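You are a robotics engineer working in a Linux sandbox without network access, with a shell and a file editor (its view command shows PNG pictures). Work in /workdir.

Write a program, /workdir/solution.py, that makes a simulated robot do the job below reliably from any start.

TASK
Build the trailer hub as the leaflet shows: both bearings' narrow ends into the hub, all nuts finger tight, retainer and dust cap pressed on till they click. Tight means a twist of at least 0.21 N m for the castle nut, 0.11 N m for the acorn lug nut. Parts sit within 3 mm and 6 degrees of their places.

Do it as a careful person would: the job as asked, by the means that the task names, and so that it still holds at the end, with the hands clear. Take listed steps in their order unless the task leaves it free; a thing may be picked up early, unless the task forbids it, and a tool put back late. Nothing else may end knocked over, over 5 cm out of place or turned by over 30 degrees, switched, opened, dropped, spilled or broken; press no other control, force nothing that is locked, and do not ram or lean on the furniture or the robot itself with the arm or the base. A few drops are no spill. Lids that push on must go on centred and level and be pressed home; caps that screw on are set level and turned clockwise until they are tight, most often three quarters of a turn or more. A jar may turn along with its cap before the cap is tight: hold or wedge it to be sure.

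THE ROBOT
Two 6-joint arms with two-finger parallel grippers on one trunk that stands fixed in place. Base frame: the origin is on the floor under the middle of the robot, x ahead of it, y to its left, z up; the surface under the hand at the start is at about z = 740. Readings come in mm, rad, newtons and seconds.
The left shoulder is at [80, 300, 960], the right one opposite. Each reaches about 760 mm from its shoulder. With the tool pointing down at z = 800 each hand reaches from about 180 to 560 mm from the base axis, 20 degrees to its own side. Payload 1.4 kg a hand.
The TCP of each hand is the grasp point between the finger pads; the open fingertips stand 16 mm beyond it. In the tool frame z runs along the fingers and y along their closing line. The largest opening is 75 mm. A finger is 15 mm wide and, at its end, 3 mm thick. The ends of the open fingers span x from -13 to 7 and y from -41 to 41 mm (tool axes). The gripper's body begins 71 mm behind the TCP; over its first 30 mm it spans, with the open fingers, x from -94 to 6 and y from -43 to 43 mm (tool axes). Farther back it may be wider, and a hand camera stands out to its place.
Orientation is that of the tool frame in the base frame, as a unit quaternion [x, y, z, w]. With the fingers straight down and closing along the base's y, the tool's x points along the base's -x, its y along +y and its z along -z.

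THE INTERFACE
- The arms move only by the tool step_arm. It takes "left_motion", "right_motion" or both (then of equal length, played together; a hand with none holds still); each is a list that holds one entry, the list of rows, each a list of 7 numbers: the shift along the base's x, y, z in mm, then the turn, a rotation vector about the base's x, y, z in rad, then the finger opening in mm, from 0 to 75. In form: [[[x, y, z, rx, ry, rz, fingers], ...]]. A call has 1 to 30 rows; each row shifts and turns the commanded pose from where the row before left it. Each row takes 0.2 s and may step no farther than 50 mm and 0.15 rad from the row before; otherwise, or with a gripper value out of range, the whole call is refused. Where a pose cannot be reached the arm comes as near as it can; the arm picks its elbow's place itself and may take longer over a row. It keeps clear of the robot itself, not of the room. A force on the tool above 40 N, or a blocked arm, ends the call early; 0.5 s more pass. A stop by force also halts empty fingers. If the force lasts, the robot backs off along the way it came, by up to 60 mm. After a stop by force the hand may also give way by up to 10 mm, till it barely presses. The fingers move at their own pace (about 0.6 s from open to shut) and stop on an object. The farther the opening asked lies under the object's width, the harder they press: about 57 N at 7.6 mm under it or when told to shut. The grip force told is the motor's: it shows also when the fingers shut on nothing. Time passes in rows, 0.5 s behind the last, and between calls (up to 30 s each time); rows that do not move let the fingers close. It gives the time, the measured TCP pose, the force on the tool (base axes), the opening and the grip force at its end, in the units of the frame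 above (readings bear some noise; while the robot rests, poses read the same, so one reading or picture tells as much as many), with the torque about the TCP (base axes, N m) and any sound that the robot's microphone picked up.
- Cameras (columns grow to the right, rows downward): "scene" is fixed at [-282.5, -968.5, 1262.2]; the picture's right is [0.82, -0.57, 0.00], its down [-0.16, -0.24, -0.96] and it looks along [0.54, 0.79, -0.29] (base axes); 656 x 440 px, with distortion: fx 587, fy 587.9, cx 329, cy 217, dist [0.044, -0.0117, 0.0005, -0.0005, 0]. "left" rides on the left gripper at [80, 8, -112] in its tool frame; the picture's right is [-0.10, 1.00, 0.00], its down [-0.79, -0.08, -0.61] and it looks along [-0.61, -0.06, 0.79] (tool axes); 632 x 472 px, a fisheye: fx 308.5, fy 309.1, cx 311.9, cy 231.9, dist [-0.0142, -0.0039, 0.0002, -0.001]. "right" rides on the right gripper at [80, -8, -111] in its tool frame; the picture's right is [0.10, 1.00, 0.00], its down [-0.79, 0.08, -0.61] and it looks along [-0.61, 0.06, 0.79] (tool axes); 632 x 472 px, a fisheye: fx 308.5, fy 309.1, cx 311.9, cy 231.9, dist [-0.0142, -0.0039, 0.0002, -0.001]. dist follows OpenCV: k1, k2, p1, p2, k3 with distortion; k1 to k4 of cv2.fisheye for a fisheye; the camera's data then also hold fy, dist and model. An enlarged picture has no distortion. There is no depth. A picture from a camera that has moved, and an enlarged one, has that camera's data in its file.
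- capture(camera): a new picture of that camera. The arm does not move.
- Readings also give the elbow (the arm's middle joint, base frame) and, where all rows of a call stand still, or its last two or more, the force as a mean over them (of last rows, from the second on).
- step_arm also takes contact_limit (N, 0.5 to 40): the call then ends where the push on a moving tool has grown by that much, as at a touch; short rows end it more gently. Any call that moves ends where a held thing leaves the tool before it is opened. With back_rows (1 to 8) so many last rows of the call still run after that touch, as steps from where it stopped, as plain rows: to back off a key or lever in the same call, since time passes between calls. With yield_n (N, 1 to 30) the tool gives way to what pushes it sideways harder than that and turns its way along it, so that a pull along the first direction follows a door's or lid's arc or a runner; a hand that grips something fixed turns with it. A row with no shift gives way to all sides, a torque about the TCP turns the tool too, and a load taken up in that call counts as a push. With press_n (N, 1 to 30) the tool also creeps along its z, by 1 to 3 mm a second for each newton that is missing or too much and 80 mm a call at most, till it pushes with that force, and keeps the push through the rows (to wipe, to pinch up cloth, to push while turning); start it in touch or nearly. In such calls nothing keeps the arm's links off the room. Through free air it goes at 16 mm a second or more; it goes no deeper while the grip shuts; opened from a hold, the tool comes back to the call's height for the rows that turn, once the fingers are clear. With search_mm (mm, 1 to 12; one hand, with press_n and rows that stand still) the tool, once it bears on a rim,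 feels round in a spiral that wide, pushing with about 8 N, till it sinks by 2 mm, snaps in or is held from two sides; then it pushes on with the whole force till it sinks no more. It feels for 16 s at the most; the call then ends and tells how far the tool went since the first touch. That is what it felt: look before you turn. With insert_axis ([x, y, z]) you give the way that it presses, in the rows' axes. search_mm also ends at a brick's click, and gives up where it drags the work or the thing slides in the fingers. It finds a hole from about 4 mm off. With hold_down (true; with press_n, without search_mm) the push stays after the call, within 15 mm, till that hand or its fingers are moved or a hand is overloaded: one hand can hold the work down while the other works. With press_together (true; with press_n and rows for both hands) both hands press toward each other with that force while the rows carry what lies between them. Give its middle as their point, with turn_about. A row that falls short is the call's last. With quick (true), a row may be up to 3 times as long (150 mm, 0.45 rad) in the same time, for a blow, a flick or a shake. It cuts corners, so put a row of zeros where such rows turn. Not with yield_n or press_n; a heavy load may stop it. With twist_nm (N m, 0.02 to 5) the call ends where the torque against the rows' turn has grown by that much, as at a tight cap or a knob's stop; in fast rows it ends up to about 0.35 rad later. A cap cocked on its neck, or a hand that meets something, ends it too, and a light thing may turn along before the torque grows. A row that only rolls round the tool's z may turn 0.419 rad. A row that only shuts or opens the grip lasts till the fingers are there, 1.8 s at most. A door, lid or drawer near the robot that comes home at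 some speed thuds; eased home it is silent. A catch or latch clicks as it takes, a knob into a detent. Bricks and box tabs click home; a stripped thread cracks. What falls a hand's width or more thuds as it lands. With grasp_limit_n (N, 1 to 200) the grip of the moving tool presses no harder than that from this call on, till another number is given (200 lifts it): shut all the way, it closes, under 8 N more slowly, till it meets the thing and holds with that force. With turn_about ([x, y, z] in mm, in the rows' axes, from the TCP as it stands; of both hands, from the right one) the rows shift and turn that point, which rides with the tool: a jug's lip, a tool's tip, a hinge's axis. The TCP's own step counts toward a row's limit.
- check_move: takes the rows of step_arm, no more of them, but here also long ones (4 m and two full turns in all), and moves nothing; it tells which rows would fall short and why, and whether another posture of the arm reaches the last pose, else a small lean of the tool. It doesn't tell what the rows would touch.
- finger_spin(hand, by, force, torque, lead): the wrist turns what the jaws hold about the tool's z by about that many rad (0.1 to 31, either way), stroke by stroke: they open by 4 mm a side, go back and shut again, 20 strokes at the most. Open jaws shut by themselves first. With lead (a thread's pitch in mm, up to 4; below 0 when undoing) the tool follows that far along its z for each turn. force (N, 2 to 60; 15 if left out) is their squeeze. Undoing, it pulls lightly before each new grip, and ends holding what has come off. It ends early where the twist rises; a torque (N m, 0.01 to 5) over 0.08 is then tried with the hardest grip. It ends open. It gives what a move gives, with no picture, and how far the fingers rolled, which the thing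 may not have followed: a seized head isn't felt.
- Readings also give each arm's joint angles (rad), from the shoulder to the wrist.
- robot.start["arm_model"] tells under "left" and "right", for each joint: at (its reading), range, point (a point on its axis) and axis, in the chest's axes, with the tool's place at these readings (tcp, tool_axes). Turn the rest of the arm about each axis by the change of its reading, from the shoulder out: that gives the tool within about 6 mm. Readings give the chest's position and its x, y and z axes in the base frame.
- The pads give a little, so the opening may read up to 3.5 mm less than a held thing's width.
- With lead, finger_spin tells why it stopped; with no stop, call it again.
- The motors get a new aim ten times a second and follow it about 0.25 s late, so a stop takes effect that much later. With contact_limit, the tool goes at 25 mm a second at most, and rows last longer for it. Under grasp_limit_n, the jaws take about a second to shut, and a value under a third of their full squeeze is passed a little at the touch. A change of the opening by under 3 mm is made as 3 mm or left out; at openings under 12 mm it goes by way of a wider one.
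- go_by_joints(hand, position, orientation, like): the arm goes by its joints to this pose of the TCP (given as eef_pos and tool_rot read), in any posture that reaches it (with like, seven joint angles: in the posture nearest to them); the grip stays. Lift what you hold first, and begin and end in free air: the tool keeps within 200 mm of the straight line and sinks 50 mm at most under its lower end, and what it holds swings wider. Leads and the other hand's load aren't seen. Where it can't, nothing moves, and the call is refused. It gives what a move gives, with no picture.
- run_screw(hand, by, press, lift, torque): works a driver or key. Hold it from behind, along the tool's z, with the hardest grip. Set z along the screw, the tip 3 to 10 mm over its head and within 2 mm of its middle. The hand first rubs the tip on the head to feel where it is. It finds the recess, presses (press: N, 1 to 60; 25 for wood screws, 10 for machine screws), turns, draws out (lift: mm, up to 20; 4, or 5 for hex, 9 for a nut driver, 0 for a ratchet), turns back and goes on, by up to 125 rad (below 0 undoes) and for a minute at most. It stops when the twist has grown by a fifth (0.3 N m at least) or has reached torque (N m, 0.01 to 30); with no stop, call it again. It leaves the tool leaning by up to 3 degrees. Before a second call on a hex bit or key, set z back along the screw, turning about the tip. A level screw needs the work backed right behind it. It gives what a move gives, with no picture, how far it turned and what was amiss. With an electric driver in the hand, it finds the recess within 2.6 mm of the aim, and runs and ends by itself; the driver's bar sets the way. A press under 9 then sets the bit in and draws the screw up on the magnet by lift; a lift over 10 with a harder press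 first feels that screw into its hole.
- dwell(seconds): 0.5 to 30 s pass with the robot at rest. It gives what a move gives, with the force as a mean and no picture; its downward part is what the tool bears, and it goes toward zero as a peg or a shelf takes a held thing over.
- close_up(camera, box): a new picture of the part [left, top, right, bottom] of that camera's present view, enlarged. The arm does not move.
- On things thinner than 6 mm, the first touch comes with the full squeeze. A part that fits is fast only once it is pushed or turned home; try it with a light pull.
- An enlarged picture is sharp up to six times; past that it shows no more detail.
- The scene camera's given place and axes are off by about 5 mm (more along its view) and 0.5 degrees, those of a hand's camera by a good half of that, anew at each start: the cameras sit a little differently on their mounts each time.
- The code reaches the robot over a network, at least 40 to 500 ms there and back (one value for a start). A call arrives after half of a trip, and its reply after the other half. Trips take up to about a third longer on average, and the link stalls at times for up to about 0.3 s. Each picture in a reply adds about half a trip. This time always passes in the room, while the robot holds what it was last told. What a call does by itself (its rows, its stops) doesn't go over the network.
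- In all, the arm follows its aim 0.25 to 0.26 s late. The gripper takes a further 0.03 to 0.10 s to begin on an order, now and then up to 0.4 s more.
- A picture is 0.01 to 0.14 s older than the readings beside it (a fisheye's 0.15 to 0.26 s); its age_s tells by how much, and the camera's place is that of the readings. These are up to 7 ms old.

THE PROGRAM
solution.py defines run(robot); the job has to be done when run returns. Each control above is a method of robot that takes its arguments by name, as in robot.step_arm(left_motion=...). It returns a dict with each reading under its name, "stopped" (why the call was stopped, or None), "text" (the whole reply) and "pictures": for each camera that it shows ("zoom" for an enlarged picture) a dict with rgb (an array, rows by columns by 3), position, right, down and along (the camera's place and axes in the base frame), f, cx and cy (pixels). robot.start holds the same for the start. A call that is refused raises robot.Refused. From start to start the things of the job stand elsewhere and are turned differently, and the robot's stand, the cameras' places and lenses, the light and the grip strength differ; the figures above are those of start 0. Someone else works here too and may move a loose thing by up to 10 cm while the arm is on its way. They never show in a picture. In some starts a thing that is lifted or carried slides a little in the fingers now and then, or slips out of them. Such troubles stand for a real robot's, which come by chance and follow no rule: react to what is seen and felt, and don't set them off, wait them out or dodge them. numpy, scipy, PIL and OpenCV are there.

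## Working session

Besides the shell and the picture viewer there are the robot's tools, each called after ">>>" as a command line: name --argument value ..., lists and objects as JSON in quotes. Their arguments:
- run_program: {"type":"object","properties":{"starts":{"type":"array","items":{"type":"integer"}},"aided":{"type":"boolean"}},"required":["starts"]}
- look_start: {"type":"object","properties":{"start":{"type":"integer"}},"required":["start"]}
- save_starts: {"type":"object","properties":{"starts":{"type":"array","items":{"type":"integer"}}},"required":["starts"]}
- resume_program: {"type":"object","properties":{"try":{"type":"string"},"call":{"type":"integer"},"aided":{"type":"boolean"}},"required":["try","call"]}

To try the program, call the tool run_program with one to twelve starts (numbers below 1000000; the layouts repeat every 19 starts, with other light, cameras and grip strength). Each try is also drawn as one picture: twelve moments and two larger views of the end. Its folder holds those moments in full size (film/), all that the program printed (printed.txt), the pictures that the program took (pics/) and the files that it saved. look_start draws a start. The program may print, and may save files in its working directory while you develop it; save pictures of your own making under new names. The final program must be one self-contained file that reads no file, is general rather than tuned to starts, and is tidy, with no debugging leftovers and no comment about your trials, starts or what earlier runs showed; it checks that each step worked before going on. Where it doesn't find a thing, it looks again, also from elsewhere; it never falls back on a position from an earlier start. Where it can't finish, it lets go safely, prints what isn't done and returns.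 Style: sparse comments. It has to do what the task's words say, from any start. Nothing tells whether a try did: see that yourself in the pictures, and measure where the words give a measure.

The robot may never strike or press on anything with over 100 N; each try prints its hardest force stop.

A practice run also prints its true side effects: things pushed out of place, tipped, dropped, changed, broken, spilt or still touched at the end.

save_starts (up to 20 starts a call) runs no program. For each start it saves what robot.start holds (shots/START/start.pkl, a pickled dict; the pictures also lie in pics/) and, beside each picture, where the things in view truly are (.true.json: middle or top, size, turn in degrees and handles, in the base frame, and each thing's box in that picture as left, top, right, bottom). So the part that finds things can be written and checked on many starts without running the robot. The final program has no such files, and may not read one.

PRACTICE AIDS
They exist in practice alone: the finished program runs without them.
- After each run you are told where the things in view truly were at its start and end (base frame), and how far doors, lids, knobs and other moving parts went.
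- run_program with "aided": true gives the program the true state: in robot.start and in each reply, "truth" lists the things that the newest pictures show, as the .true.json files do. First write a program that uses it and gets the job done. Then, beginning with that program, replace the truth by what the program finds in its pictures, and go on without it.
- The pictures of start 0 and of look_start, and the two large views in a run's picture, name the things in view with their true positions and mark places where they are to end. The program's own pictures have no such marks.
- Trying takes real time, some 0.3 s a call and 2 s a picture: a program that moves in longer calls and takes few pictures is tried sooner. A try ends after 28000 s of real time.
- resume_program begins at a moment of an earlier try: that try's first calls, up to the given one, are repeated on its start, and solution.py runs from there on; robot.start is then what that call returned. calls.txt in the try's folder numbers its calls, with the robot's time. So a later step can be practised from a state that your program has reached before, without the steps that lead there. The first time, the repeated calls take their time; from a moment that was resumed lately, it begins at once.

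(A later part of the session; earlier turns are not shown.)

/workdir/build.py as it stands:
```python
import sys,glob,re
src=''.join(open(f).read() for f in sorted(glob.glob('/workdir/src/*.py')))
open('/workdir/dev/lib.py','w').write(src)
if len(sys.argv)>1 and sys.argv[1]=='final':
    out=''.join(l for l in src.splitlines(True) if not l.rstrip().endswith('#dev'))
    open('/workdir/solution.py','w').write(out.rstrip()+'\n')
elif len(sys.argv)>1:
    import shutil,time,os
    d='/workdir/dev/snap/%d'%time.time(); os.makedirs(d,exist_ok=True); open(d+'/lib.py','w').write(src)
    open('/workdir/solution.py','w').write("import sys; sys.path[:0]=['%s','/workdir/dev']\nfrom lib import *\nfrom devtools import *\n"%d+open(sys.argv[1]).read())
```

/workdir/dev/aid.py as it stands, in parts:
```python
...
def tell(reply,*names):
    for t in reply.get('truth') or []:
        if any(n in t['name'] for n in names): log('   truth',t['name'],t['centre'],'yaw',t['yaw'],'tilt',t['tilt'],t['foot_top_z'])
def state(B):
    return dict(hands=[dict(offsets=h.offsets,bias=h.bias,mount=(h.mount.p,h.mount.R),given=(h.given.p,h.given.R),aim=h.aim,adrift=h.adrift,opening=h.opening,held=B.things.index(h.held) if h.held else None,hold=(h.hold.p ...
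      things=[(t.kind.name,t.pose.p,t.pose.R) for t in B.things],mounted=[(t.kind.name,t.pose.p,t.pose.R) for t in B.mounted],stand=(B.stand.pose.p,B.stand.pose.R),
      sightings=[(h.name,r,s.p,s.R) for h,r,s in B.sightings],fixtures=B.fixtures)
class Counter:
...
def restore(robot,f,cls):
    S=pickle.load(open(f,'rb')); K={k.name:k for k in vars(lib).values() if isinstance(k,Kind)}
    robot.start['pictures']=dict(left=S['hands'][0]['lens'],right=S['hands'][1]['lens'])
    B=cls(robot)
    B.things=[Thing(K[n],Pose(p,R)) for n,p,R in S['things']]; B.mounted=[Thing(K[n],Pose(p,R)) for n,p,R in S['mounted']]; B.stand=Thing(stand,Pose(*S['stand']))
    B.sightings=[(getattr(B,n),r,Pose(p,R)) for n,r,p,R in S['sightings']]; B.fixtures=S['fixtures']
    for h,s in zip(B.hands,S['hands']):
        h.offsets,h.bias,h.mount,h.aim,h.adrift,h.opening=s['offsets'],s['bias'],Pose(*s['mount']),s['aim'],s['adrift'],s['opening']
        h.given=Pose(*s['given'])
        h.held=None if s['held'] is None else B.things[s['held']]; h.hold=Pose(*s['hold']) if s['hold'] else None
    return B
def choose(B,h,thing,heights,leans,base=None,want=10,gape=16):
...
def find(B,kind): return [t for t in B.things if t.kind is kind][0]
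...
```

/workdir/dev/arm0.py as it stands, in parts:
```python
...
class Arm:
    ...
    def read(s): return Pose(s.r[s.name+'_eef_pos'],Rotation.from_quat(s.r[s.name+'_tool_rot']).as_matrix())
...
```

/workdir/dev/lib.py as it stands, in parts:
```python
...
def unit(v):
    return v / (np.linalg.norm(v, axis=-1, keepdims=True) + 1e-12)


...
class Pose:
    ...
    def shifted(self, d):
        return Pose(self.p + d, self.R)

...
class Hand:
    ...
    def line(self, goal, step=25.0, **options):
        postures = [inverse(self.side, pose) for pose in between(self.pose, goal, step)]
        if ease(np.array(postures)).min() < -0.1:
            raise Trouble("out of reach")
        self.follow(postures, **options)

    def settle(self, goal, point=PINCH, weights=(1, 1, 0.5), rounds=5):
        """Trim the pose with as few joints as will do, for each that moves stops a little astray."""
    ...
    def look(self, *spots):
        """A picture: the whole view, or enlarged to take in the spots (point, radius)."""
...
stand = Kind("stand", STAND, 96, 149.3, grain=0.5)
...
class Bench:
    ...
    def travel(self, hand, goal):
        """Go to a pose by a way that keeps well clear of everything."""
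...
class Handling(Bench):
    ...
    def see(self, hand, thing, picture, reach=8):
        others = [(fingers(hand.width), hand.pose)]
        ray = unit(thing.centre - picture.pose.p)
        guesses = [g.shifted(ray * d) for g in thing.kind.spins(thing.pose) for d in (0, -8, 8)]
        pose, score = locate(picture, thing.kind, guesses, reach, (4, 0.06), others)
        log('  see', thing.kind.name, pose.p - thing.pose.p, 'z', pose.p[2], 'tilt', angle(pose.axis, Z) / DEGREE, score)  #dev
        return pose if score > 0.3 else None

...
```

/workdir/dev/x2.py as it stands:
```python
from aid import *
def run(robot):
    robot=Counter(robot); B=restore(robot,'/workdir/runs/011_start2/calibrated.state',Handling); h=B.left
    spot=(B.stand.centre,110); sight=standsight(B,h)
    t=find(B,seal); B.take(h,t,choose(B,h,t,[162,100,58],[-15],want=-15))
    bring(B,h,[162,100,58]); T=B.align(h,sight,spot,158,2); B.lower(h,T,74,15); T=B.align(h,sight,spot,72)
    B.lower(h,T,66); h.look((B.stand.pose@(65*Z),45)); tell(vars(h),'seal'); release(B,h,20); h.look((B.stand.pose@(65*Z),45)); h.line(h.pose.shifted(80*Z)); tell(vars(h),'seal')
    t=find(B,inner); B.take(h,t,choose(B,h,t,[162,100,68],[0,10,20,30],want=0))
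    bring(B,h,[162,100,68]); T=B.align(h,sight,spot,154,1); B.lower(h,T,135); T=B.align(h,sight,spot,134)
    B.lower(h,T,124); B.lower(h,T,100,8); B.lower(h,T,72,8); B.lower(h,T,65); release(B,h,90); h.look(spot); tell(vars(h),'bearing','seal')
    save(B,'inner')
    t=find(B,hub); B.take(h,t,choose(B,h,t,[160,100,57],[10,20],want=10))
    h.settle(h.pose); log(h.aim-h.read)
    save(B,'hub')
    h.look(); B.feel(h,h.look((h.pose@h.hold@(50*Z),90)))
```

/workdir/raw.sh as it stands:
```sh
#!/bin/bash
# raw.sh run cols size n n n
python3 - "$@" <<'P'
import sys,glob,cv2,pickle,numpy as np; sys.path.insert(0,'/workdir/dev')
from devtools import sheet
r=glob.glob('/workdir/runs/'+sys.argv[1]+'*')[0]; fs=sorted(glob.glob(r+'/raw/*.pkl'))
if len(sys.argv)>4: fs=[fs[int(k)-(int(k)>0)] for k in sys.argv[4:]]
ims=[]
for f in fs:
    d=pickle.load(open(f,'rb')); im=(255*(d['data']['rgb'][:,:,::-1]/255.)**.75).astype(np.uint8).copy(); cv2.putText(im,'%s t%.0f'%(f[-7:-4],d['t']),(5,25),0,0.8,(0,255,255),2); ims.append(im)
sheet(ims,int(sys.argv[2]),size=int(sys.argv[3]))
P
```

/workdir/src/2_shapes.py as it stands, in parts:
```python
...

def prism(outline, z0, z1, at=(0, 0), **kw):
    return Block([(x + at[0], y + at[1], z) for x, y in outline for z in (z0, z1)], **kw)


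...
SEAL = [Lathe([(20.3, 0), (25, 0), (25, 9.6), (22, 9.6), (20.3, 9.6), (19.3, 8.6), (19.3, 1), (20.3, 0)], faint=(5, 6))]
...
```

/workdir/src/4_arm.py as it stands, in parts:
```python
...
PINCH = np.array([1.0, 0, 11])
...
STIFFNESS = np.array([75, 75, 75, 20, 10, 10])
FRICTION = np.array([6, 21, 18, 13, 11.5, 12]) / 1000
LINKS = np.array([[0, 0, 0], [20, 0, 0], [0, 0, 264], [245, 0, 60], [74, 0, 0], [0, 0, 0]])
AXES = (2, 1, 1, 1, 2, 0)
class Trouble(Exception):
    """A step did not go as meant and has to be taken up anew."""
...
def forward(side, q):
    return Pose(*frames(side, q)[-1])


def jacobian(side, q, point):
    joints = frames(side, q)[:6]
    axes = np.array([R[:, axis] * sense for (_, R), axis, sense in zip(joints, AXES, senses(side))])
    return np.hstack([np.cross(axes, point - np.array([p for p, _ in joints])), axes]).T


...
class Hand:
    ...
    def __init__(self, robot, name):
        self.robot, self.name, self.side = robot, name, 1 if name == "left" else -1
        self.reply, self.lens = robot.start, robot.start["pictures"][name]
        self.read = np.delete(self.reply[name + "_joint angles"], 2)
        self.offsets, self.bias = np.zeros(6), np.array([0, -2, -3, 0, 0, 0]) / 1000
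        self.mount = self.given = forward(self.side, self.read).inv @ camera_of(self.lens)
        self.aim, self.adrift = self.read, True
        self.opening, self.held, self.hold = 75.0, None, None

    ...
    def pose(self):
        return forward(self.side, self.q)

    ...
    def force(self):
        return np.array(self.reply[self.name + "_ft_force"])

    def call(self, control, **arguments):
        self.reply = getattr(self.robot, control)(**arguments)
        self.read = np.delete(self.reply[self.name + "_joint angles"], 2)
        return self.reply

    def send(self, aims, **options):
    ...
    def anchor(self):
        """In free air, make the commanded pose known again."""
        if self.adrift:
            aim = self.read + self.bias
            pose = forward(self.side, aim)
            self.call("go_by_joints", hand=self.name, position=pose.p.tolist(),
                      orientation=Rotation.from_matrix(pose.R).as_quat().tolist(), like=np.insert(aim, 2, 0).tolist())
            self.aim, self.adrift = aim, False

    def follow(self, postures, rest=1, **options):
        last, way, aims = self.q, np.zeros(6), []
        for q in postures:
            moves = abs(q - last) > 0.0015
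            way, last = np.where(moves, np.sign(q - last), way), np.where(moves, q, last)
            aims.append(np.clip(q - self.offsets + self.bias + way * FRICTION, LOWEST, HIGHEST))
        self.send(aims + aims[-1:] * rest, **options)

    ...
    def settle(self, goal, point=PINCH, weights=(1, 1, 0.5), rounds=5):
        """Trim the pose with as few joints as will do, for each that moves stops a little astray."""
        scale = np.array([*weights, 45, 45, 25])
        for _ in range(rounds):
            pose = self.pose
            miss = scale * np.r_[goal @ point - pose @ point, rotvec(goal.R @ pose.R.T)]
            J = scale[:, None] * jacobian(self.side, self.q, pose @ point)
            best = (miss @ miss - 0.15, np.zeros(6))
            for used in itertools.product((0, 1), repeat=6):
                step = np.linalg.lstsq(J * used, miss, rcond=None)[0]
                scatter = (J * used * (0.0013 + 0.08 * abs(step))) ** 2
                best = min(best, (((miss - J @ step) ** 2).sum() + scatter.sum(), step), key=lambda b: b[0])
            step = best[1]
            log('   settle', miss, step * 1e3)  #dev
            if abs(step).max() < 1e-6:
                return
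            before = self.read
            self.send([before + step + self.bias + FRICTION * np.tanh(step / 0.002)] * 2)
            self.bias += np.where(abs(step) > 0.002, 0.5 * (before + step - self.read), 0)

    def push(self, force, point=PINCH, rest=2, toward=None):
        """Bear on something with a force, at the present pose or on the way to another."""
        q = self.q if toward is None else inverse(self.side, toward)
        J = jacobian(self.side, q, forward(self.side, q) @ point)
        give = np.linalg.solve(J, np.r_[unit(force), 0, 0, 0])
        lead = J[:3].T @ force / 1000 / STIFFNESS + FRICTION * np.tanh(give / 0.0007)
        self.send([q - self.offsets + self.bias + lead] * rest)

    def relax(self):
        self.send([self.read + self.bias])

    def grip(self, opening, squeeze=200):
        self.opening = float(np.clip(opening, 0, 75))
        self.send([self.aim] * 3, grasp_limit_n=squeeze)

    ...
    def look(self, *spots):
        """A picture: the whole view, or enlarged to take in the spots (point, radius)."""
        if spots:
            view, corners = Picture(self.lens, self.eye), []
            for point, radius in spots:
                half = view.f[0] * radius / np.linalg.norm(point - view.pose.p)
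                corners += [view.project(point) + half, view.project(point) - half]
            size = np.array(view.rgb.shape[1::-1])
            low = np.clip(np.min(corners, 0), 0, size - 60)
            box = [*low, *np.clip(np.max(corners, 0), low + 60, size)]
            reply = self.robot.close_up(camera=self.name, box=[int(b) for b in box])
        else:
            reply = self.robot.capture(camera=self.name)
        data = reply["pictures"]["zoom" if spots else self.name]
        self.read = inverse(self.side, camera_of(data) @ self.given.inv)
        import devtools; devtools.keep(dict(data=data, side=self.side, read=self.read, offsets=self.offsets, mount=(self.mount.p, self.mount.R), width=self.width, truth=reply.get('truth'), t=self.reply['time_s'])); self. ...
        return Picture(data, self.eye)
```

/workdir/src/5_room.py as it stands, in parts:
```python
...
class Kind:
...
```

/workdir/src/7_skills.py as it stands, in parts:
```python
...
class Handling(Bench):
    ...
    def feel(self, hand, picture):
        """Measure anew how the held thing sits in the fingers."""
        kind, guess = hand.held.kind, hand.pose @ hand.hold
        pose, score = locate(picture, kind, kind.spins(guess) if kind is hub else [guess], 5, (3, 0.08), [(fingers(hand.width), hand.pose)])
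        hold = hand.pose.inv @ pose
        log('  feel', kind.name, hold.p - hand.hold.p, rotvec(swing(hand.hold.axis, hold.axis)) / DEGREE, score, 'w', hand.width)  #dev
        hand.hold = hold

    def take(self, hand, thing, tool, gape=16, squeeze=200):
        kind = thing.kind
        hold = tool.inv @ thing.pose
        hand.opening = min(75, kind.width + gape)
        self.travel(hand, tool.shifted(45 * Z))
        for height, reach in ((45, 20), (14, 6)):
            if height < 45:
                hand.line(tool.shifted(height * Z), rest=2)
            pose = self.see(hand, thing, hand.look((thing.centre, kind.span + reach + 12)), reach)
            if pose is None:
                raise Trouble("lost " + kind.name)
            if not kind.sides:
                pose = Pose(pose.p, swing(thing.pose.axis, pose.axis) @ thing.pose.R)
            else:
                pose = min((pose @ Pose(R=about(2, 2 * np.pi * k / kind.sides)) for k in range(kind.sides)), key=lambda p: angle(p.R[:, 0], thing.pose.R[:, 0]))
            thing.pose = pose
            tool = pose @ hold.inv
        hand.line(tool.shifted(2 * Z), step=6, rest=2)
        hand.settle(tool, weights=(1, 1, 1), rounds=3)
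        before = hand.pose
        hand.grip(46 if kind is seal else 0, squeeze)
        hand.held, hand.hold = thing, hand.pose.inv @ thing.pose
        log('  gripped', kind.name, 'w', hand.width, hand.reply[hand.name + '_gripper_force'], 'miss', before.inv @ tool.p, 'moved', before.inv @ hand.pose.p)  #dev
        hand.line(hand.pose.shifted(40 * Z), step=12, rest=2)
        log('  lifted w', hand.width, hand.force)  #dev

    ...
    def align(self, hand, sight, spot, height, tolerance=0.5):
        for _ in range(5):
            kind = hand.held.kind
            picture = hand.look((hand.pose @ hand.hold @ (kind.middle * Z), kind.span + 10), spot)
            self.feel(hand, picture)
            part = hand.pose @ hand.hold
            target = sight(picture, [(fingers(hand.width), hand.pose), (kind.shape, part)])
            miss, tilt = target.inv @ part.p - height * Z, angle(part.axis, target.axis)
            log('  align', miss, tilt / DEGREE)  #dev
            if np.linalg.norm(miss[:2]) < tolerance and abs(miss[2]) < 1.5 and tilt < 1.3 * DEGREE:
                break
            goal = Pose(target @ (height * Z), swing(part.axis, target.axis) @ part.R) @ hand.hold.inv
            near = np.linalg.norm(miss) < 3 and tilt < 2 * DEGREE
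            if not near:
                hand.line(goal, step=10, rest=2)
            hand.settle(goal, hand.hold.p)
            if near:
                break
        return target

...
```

```bash
cd /workdir && python3 - <<'E'
s=open('src/4_arm.py').read()
s=s.replace('''        self.offsets, self.bias = np.zeros(6), np.array([0, -2, -3, 0, 0, 0]) / 1000
''','''        self.offsets, self.load = np.zeros(6), 0.0
''')
s=s.replace('''LINKS = np''','''SAG = np.array([0, 2, 3, 0, 0, 0]) / 1000
LINKS = np''')
s=s.replace('''    def call(self, control''','''    def balanced(self, q, force=np.zeros(3), point=PINCH):
        """The aim at which the arm rests at a posture with its load, and bears on a point with a force."""
        tool = forward(self.side, q)
        torque = jacobian(self.side, q, tool @ point)[:3].T @ force
        if self.held:
            torque += jacobian(self.side, q, tool @ self.hold @ (self.held.kind.middle * Z))[2] * self.load
        return q - self.offsets - SAG + torque / 1000 / STIFFNESS

    def call(self, control''')
s=s.replace("aim = self.read + self.bias\n","aim = self.balanced(self.q)\n")
s=s.replace("np.clip(q - self.offsets + self.bias + way * FRICTION","np.clip(self.balanced(q) + way * FRICTION")
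s=s.replace('''        scale = np.array([*weights, 45, 45, 25])
''','''        scale, extra = np.array([*weights, 45, 45, 25]), np.zeros(6)
''')
s=s.replace('''            before = self.read
            self.send([before + step + self.bias + FRICTION * np.tanh(step / 0.002)] * 2)
            self.bias += np.where(abs(step) > 0.002, 0.5 * (before + step - self.read), 0)
''','''            q = self.q + step
            self.send([self.balanced(q) + extra + FRICTION * np.tanh(step / 0.002)] * 2)
            extra = np.clip(extra + np.where(abs(step) > 0.002, 0.6 * (q - self.q), 0), -0.012, 0.012)
''')
s=s.replace('''        lead = J[:3].T @ force / 1000 / STIFFNESS + FRICTION * np.tanh(give / 0.0007)
        self.send([q - self.offsets + self.bias + lead] * rest)''','''        self.send([self.balanced(q, force, point) + FRICTION * np.tanh(give / 0.0007)] * rest)''')
s=s.replace("self.send([self.read + self.bias])","self.send([self.balanced(self.q)])")
s=s.replace('''            reply = self.robot.close_up(camera=self.name, box=[int(b) for b in box])
        else:
''','''        if spots and max(box[2] - box[0], box[3] - box[1]) < 380:
            reply = self.robot.close_up(camera=self.name, box=[int(b) for b in box])
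        else:
''').replace('''data = reply["pictures"]["zoom" if spots else self.name]''','''data = reply["pictures"].get("zoom") or reply["pictures"][self.name]''')
open('src/4_arm.py','w').write(s)
s=open('src/2_shapes.py').read()
s=s.replace('''def prism(''','''class Squashed:
    def __init__(self, piece, scale):
        self.piece, self.scale = piece, np.array(scale)

    def edges(self, eye):
        points, tangents = self.piece.edges(eye / self.scale)
        return points * self.scale, unit(tangents * self.scale)

    def hides(self, points, eye):
        return self.piece.hides(points / self.scale, eye / self.scale)


def prism(''')
open('src/2_shapes.py','w').write(s)
s=open('src/7_skills.py').read()
s=s.replace("hand.grip(46 if","hand.grip(38 if")
s=s.replace('''        kind, guess = hand.held.kind, hand.pose @ hand.hold
''','''        kind = hand.held.kind
        if kind is seal:
            squash = hand.width / 50
            kind = Kind(kind.name, [Squashed(SEAL[0], (1.3 - 0.3 * squash, squash, 1))], 27, kind.height)
            across = unit(np.cross(hand.hold.axis, np.cross(Y, hand.hold.axis)))
            hand.hold = Pose(hand.hold.p, np.c_[np.cross(across, hand.hold.axis), across, hand.hold.axis])
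        guess = hand.pose @ hand.hold
''')
s=s.replace('''        hand.hold = hold

''','''        if score < 0.27:
            raise Trouble("lost " + kind.name)
        hand.hold = hold

''')
open('src/7_skills.py','w').write(s)
s=open('dev/aid.py').read()
s=s.replace("bias=h.bias,","load=h.load,").replace("h.offsets,h.bias,","h.offsets,h.load,").replace("s['bias']","s.get('load',0)")
open('dev/aid.py','w').write(s)
s=open('dev/x2.py').read()
s=s.replace("T=B.align(h,sight,spot,72)","T=B.align(h,sight,(B.stand.pose@(60*Z),55),72)")
open('dev/x2.py','w').write(s)
E
python3 build.py dev/x2.py
```

```text
(no output)
```

>>> resume_program --try "011_start2" --call 35 --aided true

```text
start 2: the program crashed; ended at 92 s after 10 calls; force stops 0; side effects: none; picture: runs/015_start2/film.png
truly, at the start (base frame, mm): hub grease seal middle [244.0, 370.0, 745.0], turned -85.0 degrees; tapered hub bearing middle [337.0, -32.0, 757.0], turned -138.0 degrees; alloy wheel hub middle [392.0, 498.0, 777.0], turned 173.0 degrees; tapered hub bearing middle [266.0, -113.0, 757.0], turned -94.0 degrees; spindle washer middle [350.0, -130.0, 759.0], turned -94.0 degrees; castle nut middle [294.0, 305.0, 748.0], turned 57.0 degrees; nut retainer middle [568.0, -88.0, 747.0], turned 147.0 degrees; hub dust cap middle [252.0, 497.0, 758.0], turned 118.0 degrees; acorn lug nut middle [307.0, 225.0, 750.0], turned 170.0 degrees; acorn lug nut middle [437.0, -206.0, 750.0], turned 149.0 degrees; acorn lug nut middle [486.0, -3.0, 750.0], turned -9.0 degrees; acorn lug nut middle [235.0, 125.0, 750.0], turned -42.0 degrees; acorn lug nut middle [533.0, 172.0, 750.0], turned 120.0 degrees; hub parts board middle [347.0, -44.0, 749.0], turned -94.0 degrees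; leaflet middle [707.0, 279.0, 873.0], turned -93.0 degrees
truly, at the end (base frame, mm): hub grease seal middle [250.0, 368.0, 745.0], turned -89.0 degrees; tapered hub bearing middle [337.0, -32.0, 757.0], turned -138.0 degrees; alloy wheel hub middle [392.0, 498.0, 777.0], turned 173.0 degrees; tapered hub bearing middle [266.0, -113.0, 757.0], turned -94.0 degrees; spindle washer middle [350.0, -130.0, 759.0], turned -94.0 degrees; castle nut middle [294.0, 305.0, 748.0], turned 57.0 degrees; nut retainer middle [568.0, -88.0, 747.0], turned 147.0 degrees; hub dust cap middle [252.0, 497.0, 758.0], turned 118.0 degrees; acorn lug nut middle [307.0, 225.0, 750.0], turned 170.0 degrees; acorn lug nut middle [437.0, -206.0, 750.0], turned 149.0 degrees; acorn lug nut middle [486.0, -3.0, 750.0], turned -9.0 degrees; acorn lug nut middle [235.0, 125.0, 750.0], turned -42.0 degrees; acorn lug nut middle [533.0, 172.0, 750.0], turned 120.0 degrees; hub parts board middle [347.0, -44.0, 749.0], turned -94.0 degrees
Traceback (most recent call last):
  File "solution.py", line 9, in run
    bring(B,h,[162,100,58]); T=B.align(h,sight,spot,158,2); B.lower(h,T,74,15); T=B.align(h,sight,(B.stand.pose@(60*Z),55),72)
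    ~~~~~^^^^^^^^^^^^^^^^^^
  File "/workdir/dev/aid.py", line 57, in bring
    _,part,qs=max(pl,key=lambda a:a[0]); log('bring',qs[0],B.room(h,qs,laden=False))
              ~~~^^^^^^^^^^^^^^^^^^^^^^
ValueError: max() iterable argument is empty
```

```bash
cd /workdir && grep -v "settle\|travel" runs/015_start2/log.txt | cut -c1-200; ./raw.sh 015 5 270
```

```text
  78.1 choose grease seal (np.float64(-14.999999999999998), array([ 2.67, 12.76, 23.91, 36.09], dtype=float32), array([-0.33,  0.55,  2.21,  0.65,  1.59, -0.07]))
  81.0   see grease seal [ 4.19 -1.2   0.08] z 740.28 tilt 1.26 0.85
  83.0   see grease seal [ 1.23 -1.26 -0.31] z 739.97 tilt 1.02 0.76
  89.6   gripped grease seal w 38.10 0.70 miss [-0.25  0.3   0.14] moved [ 0.51  0.69 -0.08]
  91.5   lifted w 38.10 [-0.1  0.  -1.1]
```

View /tmp/m.png

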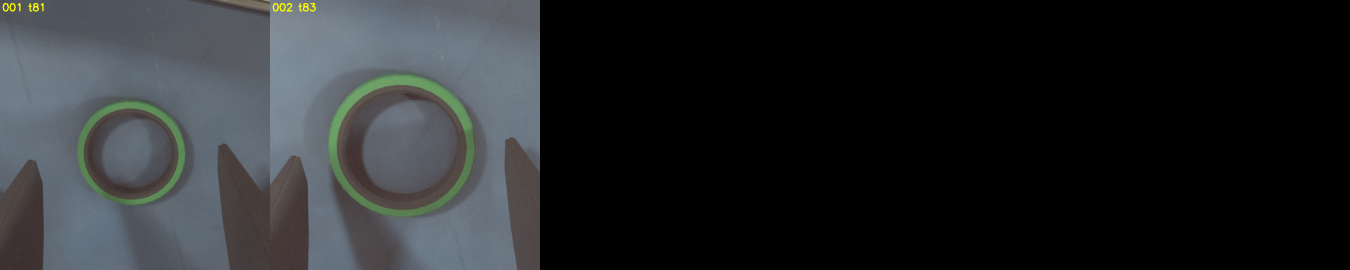

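```bash
cd /workdir && cat > dev/x3.py <<'E'
from aid import *
def run(robot):
    robot=Counter(robot); B=restore(robot,'/workdir/runs/011_start2/calibrated.state',Handling); h=B.left
    t=find(B,seal); tool=choose(B,h,t,[162,100,68],[0],want=0)
    h.opening=66; B.travel(h,tool.shifted(40*Z))
    for w in (40,34,29,'wall'):
        pose=B.see(h,t,h.look((t.centre,55)),20); tool=tool.shifted(pose.p-t.pose.p); t.pose=pose
        g=tool
        if w=='wall': g=tool@Pose([0,22,0]); h.opening=22; h.line(g.shifted(20*Z)); w=0
        h.line(g,step=8,rest=2); h.settle(g,rounds=2)
        h.grip(w); log(w,h.width,h.reply['left_gripper_force']); tell(h.reply,'seal')
        for z in (5,12):
            h.line(g.shifted(z*Z),step=3); log(z,h.width,h.reply['left_gripper_force']); tell(h.reply,'seal')
        h.call('dwell',seconds=6); tell(h.reply,'seal'); h.look((h.pose@PINCH,50))
        if w: h.line(g,step=6); h.grip(66); h.line(g.shifted(40*Z))
E
python3 build.py dev/x3.py
```

```text
(no output)
```

>>> resume_program --try "011_start2" --call 35 --aided true

```text
start 2: the program crashed; ended at 103 s after 14 calls; force stops 0; side effects: none; picture: runs/016_start2/film.png
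truly, at the start (base frame, mm): hub grease seal middle [244.0, 370.0, 745.0], turned -85.0 degrees; tapered hub bearing middle [337.0, -32.0, 757.0], turned -138.0 degrees; alloy wheel hub middle [392.0, 498.0, 777.0], turned 173.0 degrees; tapered hub bearing middle [266.0, -113.0, 757.0], turned -94.0 degrees; spindle washer middle [350.0, -130.0, 759.0], turned -94.0 degrees; castle nut middle [294.0, 305.0, 748.0], turned 57.0 degrees; nut retainer middle [568.0, -88.0, 747.0], turned 147.0 degrees; hub dust cap middle [252.0, 497.0, 758.0], turned 118.0 degrees; acorn lug nut middle [307.0, 225.0, 750.0], turned 170.0 degrees; acorn lug nut middle [437.0, -206.0, 750.0], turned 149.0 degrees; acorn lug nut middle [486.0, -3.0, 750.0], turned -9.0 degrees; acorn lug nut middle [235.0, 125.0, 750.0], turned -42.0 degrees; acorn lug nut middle [533.0, 172.0, 750.0], turned 120.0 degrees; hub parts board middle [347.0, -44.0, 749.0], turned -94.0 degrees; leaflet middle [707.0, 279.0, 873.0], turned -93.0 degrees
truly, at the end (base frame, mm): hub grease seal middle [224.0, 388.0, 764.0], turned -127.0 degrees; tapered hub bearing middle [337.0, -32.0, 757.0], turned -138.0 degrees; alloy wheel hub middle [392.0, 498.0, 777.0], turned 173.0 degrees; tapered hub bearing middle [266.0, -113.0, 757.0], turned -94.0 degrees; spindle washer middle [350.0, -130.0, 759.0], turned -94.0 degrees; castle nut middle [294.0, 305.0, 748.0], turned 57.0 degrees; nut retainer middle [568.0, -88.0, 747.0], turned 147.0 degrees; hub dust cap middle [252.0, 497.0, 758.0], turned 118.0 degrees; acorn lug nut middle [307.0, 225.0, 750.0], turned 170.0 degrees; acorn lug nut middle [437.0, -206.0, 750.0], turned 149.0 degrees; acorn lug nut middle [486.0, -3.0, 750.0], turned -9.0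 degrees; acorn lug nut middle [235.0, 125.0, 750.0], turned -42.0 degrees; acorn lug nut middle [533.0, 172.0, 750.0], turned 120.0 degrees; hub parts board middle [347.0, -44.0, 749.0], turned -94.0 degrees
Traceback (most recent call last):
  File "solution.py", line 10, in run
    pose=B.see(h,t,h.look((t.centre,55)),20); tool=tool.shifted(pose.p-t.pose.p); t.pose=pose
                                                                ^^^^^^
AttributeError: 'NoneType' object has no attribute 'p'
```

```bash
cd /workdir && grep -v "settle\|travel" runs/016_start2/log.txt | cut -c1-200; ./raw.sh 016 4 330 2 4 6 8
```

```text
  78.1 choose grease seal (np.float64(0.0), array([ 2.2 , 14.2 , 23.13, 25.56], dtype=float32), array([-0.47,  0.31,  2.51,  0.33,  1.57,  0.49]))
  82.2   see grease seal [ 5.79  0.32 -0.84] z 739.36 tilt 1.06 0.84
  88.6 40 40.30 0.80
  88.6    truth hub grease seal [240.0, 372.0, 745.0] yaw -82.00 tilt 0 [740.0, 750.0]
  90.1 5 40.30 1.30
  90.1    truth hub grease seal [246.0, 373.0, 745.0] yaw -80.00 tilt 0 [740.0, 750.0]
  91.6 12 40.00 0.00
  91.6    truth hub grease seal [247.0, 373.0, 745.0] yaw -79.00 tilt 0 [740.0, 750.0]
  98.3    truth hub grease seal [247.0, 373.0, 745.0] yaw -79.00 tilt 0 [740.0, 750.0]
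 103.0   see grease seal [ 8.88 17.27  9.07] z 748.43 tilt 0.78 0.07Traceback (most recent call last):
  File "<stdin>", line 4, in <module>
IndexError: list index out of range
```

View /tmp/m.png

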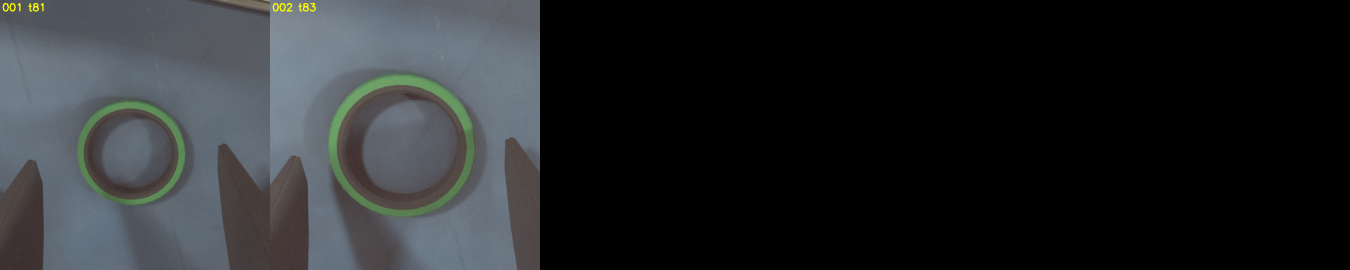

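```bash
cd /workdir && sed -i "s/for w in (40,34,29,'wall')/for w in (34,29,24,'wall')/; s/if w: h.line(g,step=6); h.grip(66); h.line(g.shifted(40\*Z))/if w: h.grip(66); h.line(g.shifted(40*Z))/; s/for z in (5,12)/for z in (4,8)/" dev/x3.py && python3 build.py dev/x3.py
```

```text
(no output)
```

>>> resume_program --try "011_start2" --call 35 --aided true

```text
start 2: the program crashed; ended at 127 s after 28 calls; force stops 0; side effects: wj seal is still touched; picture: runs/017_start2/film.png
truly, at the start (base frame, mm): hub grease seal middle [244.0, 370.0, 745.0], turned -85.0 degrees; tapered hub bearing middle [337.0, -32.0, 757.0], turned -138.0 degrees; alloy wheel hub middle [392.0, 498.0, 777.0], turned 173.0 degrees; tapered hub bearing middle [266.0, -113.0, 757.0], turned -94.0 degrees; spindle washer middle [350.0, -130.0, 759.0], turned -94.0 degrees; castle nut middle [294.0, 305.0, 748.0], turned 57.0 degrees; nut retainer middle [568.0, -88.0, 747.0], turned 147.0 degrees; hub dust cap middle [252.0, 497.0, 758.0], turned 118.0 degrees; acorn lug nut middle [307.0, 225.0, 750.0], turned 170.0 degrees; acorn lug nut middle [437.0, -206.0, 750.0], turned 149.0 degrees; acorn lug nut middle [486.0, -3.0, 750.0], turned -9.0 degrees; acorn lug nut middle [235.0, 125.0, 750.0], turned -42.0 degrees; acorn lug nut middle [533.0, 172.0, 750.0], turned 120.0 degrees; hub parts board middle [347.0, -44.0, 749.0], turned -94.0 degrees; leaflet middle [707.0, 279.0, 873.0], turned -93.0 degrees
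truly, at the end (base frame, mm): hub grease seal middle [235.0, 375.0, 745.0], turned -79.0 degrees; tapered hub bearing middle [337.0, -32.0, 757.0], turned -138.0 degrees; alloy wheel hub middle [392.0, 498.0, 777.0], turned 173.0 degrees; tapered hub bearing middle [266.0, -113.0, 757.0], turned -94.0 degrees; spindle washer middle [350.0, -130.0, 759.0], turned -94.0 degrees; castle nut middle [294.0, 305.0, 748.0], turned 57.0 degrees; nut retainer middle [568.0, -88.0, 747.0], turned 147.0 degrees; hub dust cap middle [252.0, 497.0, 758.0], turned 118.0 degrees; acorn lug nut middle [307.0, 225.0, 750.0], turned 170.0 degrees; acorn lug nut middle [437.0, -206.0, 750.0], turned 149.0 degrees; acorn lug nut middle [486.0, -3.0, 750.0], turned -9.0 degrees; acorn lug nut middle [235.0, 125.0, 750.0], turned -42.0 degrees; acorn lug nut middle [533.0, 172.0, 750.0], turned 120.0 degrees; hub parts board middle [347.0, -44.0, 749.0], turned -94.0 degrees
Traceback (most recent call last):
  File "solution.py", line 14, in run
    h.grip(w); log(w,h.width,h.reply['left_gripper_force']); tell(h.reply,'seal')
    ~~~~~~^^^
  File "/workdir/dev/snap/1798442999/lib.py", line 593, in grip
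    self.send([self.aim] * 3, grasp_limit_n=squeeze)
    ~~~~~~~~~^^^^^^^^^^^^^^^^^^^^^^^^^^^^^^^^^^^^^^^
  File "/workdir/dev/snap/1798442999/lib.py", line 535, in send
    raise Trouble(self.reply["stopped"])
lib.Trouble: stopped in row 3 (left hand): the held thing left the tool; the commanded pose is now the measured one
```

```bash
cd /workdir && grep -v "settle\|travel" runs/017_start2/log.txt | cut -c1-200; ./raw.sh 017 4 330 2 4 6 8
```

```text
  78.1 choose grease seal (np.float64(0.0), array([ 2.2 , 14.2 , 23.13, 25.56], dtype=float32), array([-0.47,  0.31,  2.51,  0.33,  1.57,  0.49]))
  82.2   see grease seal [ 6.02  0.52 -0.77] z 739.43 tilt 0.99 0.84
  88.4 34 34.20 1.00
  88.4    truth hub grease seal [241.0, 371.0, 745.0] yaw -84.00 tilt 0 [740.0, 750.0]
  89.9 4 34.20 1.80
  89.9    truth hub grease seal [247.0, 374.0, 751.0] yaw -84.00 tilt 1 [745.0, 757.0]
  91.2 8 34.20 1.80
  91.2    truth hub grease seal [241.0, 371.0, 753.0] yaw -84.00 tilt 1 [748.0, 759.0]
  97.9    truth hub grease seal [240.0, 370.0, 754.0] yaw -84.00 tilt 1 [748.0, 759.0]
 100.9   see grease seal [-7.16 -1.1   1.  ] z 740.43 tilt 1.20 0.85
 107.5 29 27.50 5.10
 107.5    truth hub grease seal [236.0, 372.0, 745.0] yaw -80.00 tilt 0 [740.0, 750.0]
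 108.8 4 27.50 5.30
 108.8    truth hub grease seal [243.0, 376.0, 750.0] yaw -80.00 tilt 1 [745.0, 756.0]
 110.1 8 27.50 5.10
 110.1    truth hub grease seal [238.0, 373.0, 753.0] yaw -80.00 tilt 0 [748.0, 758.0]
 116.8    truth hub grease seal [237.0, 373.0, 753.0] yaw -80.00 tilt 0 [748.0, 758.0]
 119.9   see grease seal [-2.19  4.17 -0.42] z 740.01 tilt 1.33 0.82Traceback (most recent call last):
  File "<stdin>", line 4, in <module>
IndexError: list index out of range
```

View /tmp/m.png

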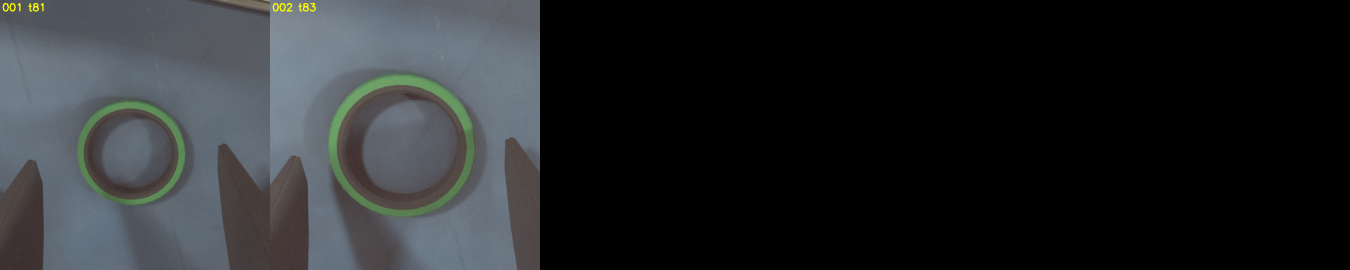

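```bash
cd /workdir && ls && wc -l src/*.py dev/*.py
```

```text
build.py
dev
m.sh
pics
raw.sh
runs
shots
solution.py
src
start0
    67 src/1_geometry.py
   167 src/2_shapes.py
   156 src/3_pictures.py
   228 src/4_arm.py
   101 src/5_room.py
   119 src/6_job.py
   116 src/7_skills.py
    70 dev/aid.py
    56 dev/arm0.py
    32 dev/base0.py
    20 dev/cam.py
    37 dev/devtools.py
    58 dev/exp.py
    38 dev/kin.py
   954 dev/lib.py
    14 dev/mont.py
    23 dev/shapes.py
   315 dev/vis.py
    94 dev/vtool.py
    24 dev/x1.py
    15 dev/x2.py
    15 dev/x3.py
  2719 total
```

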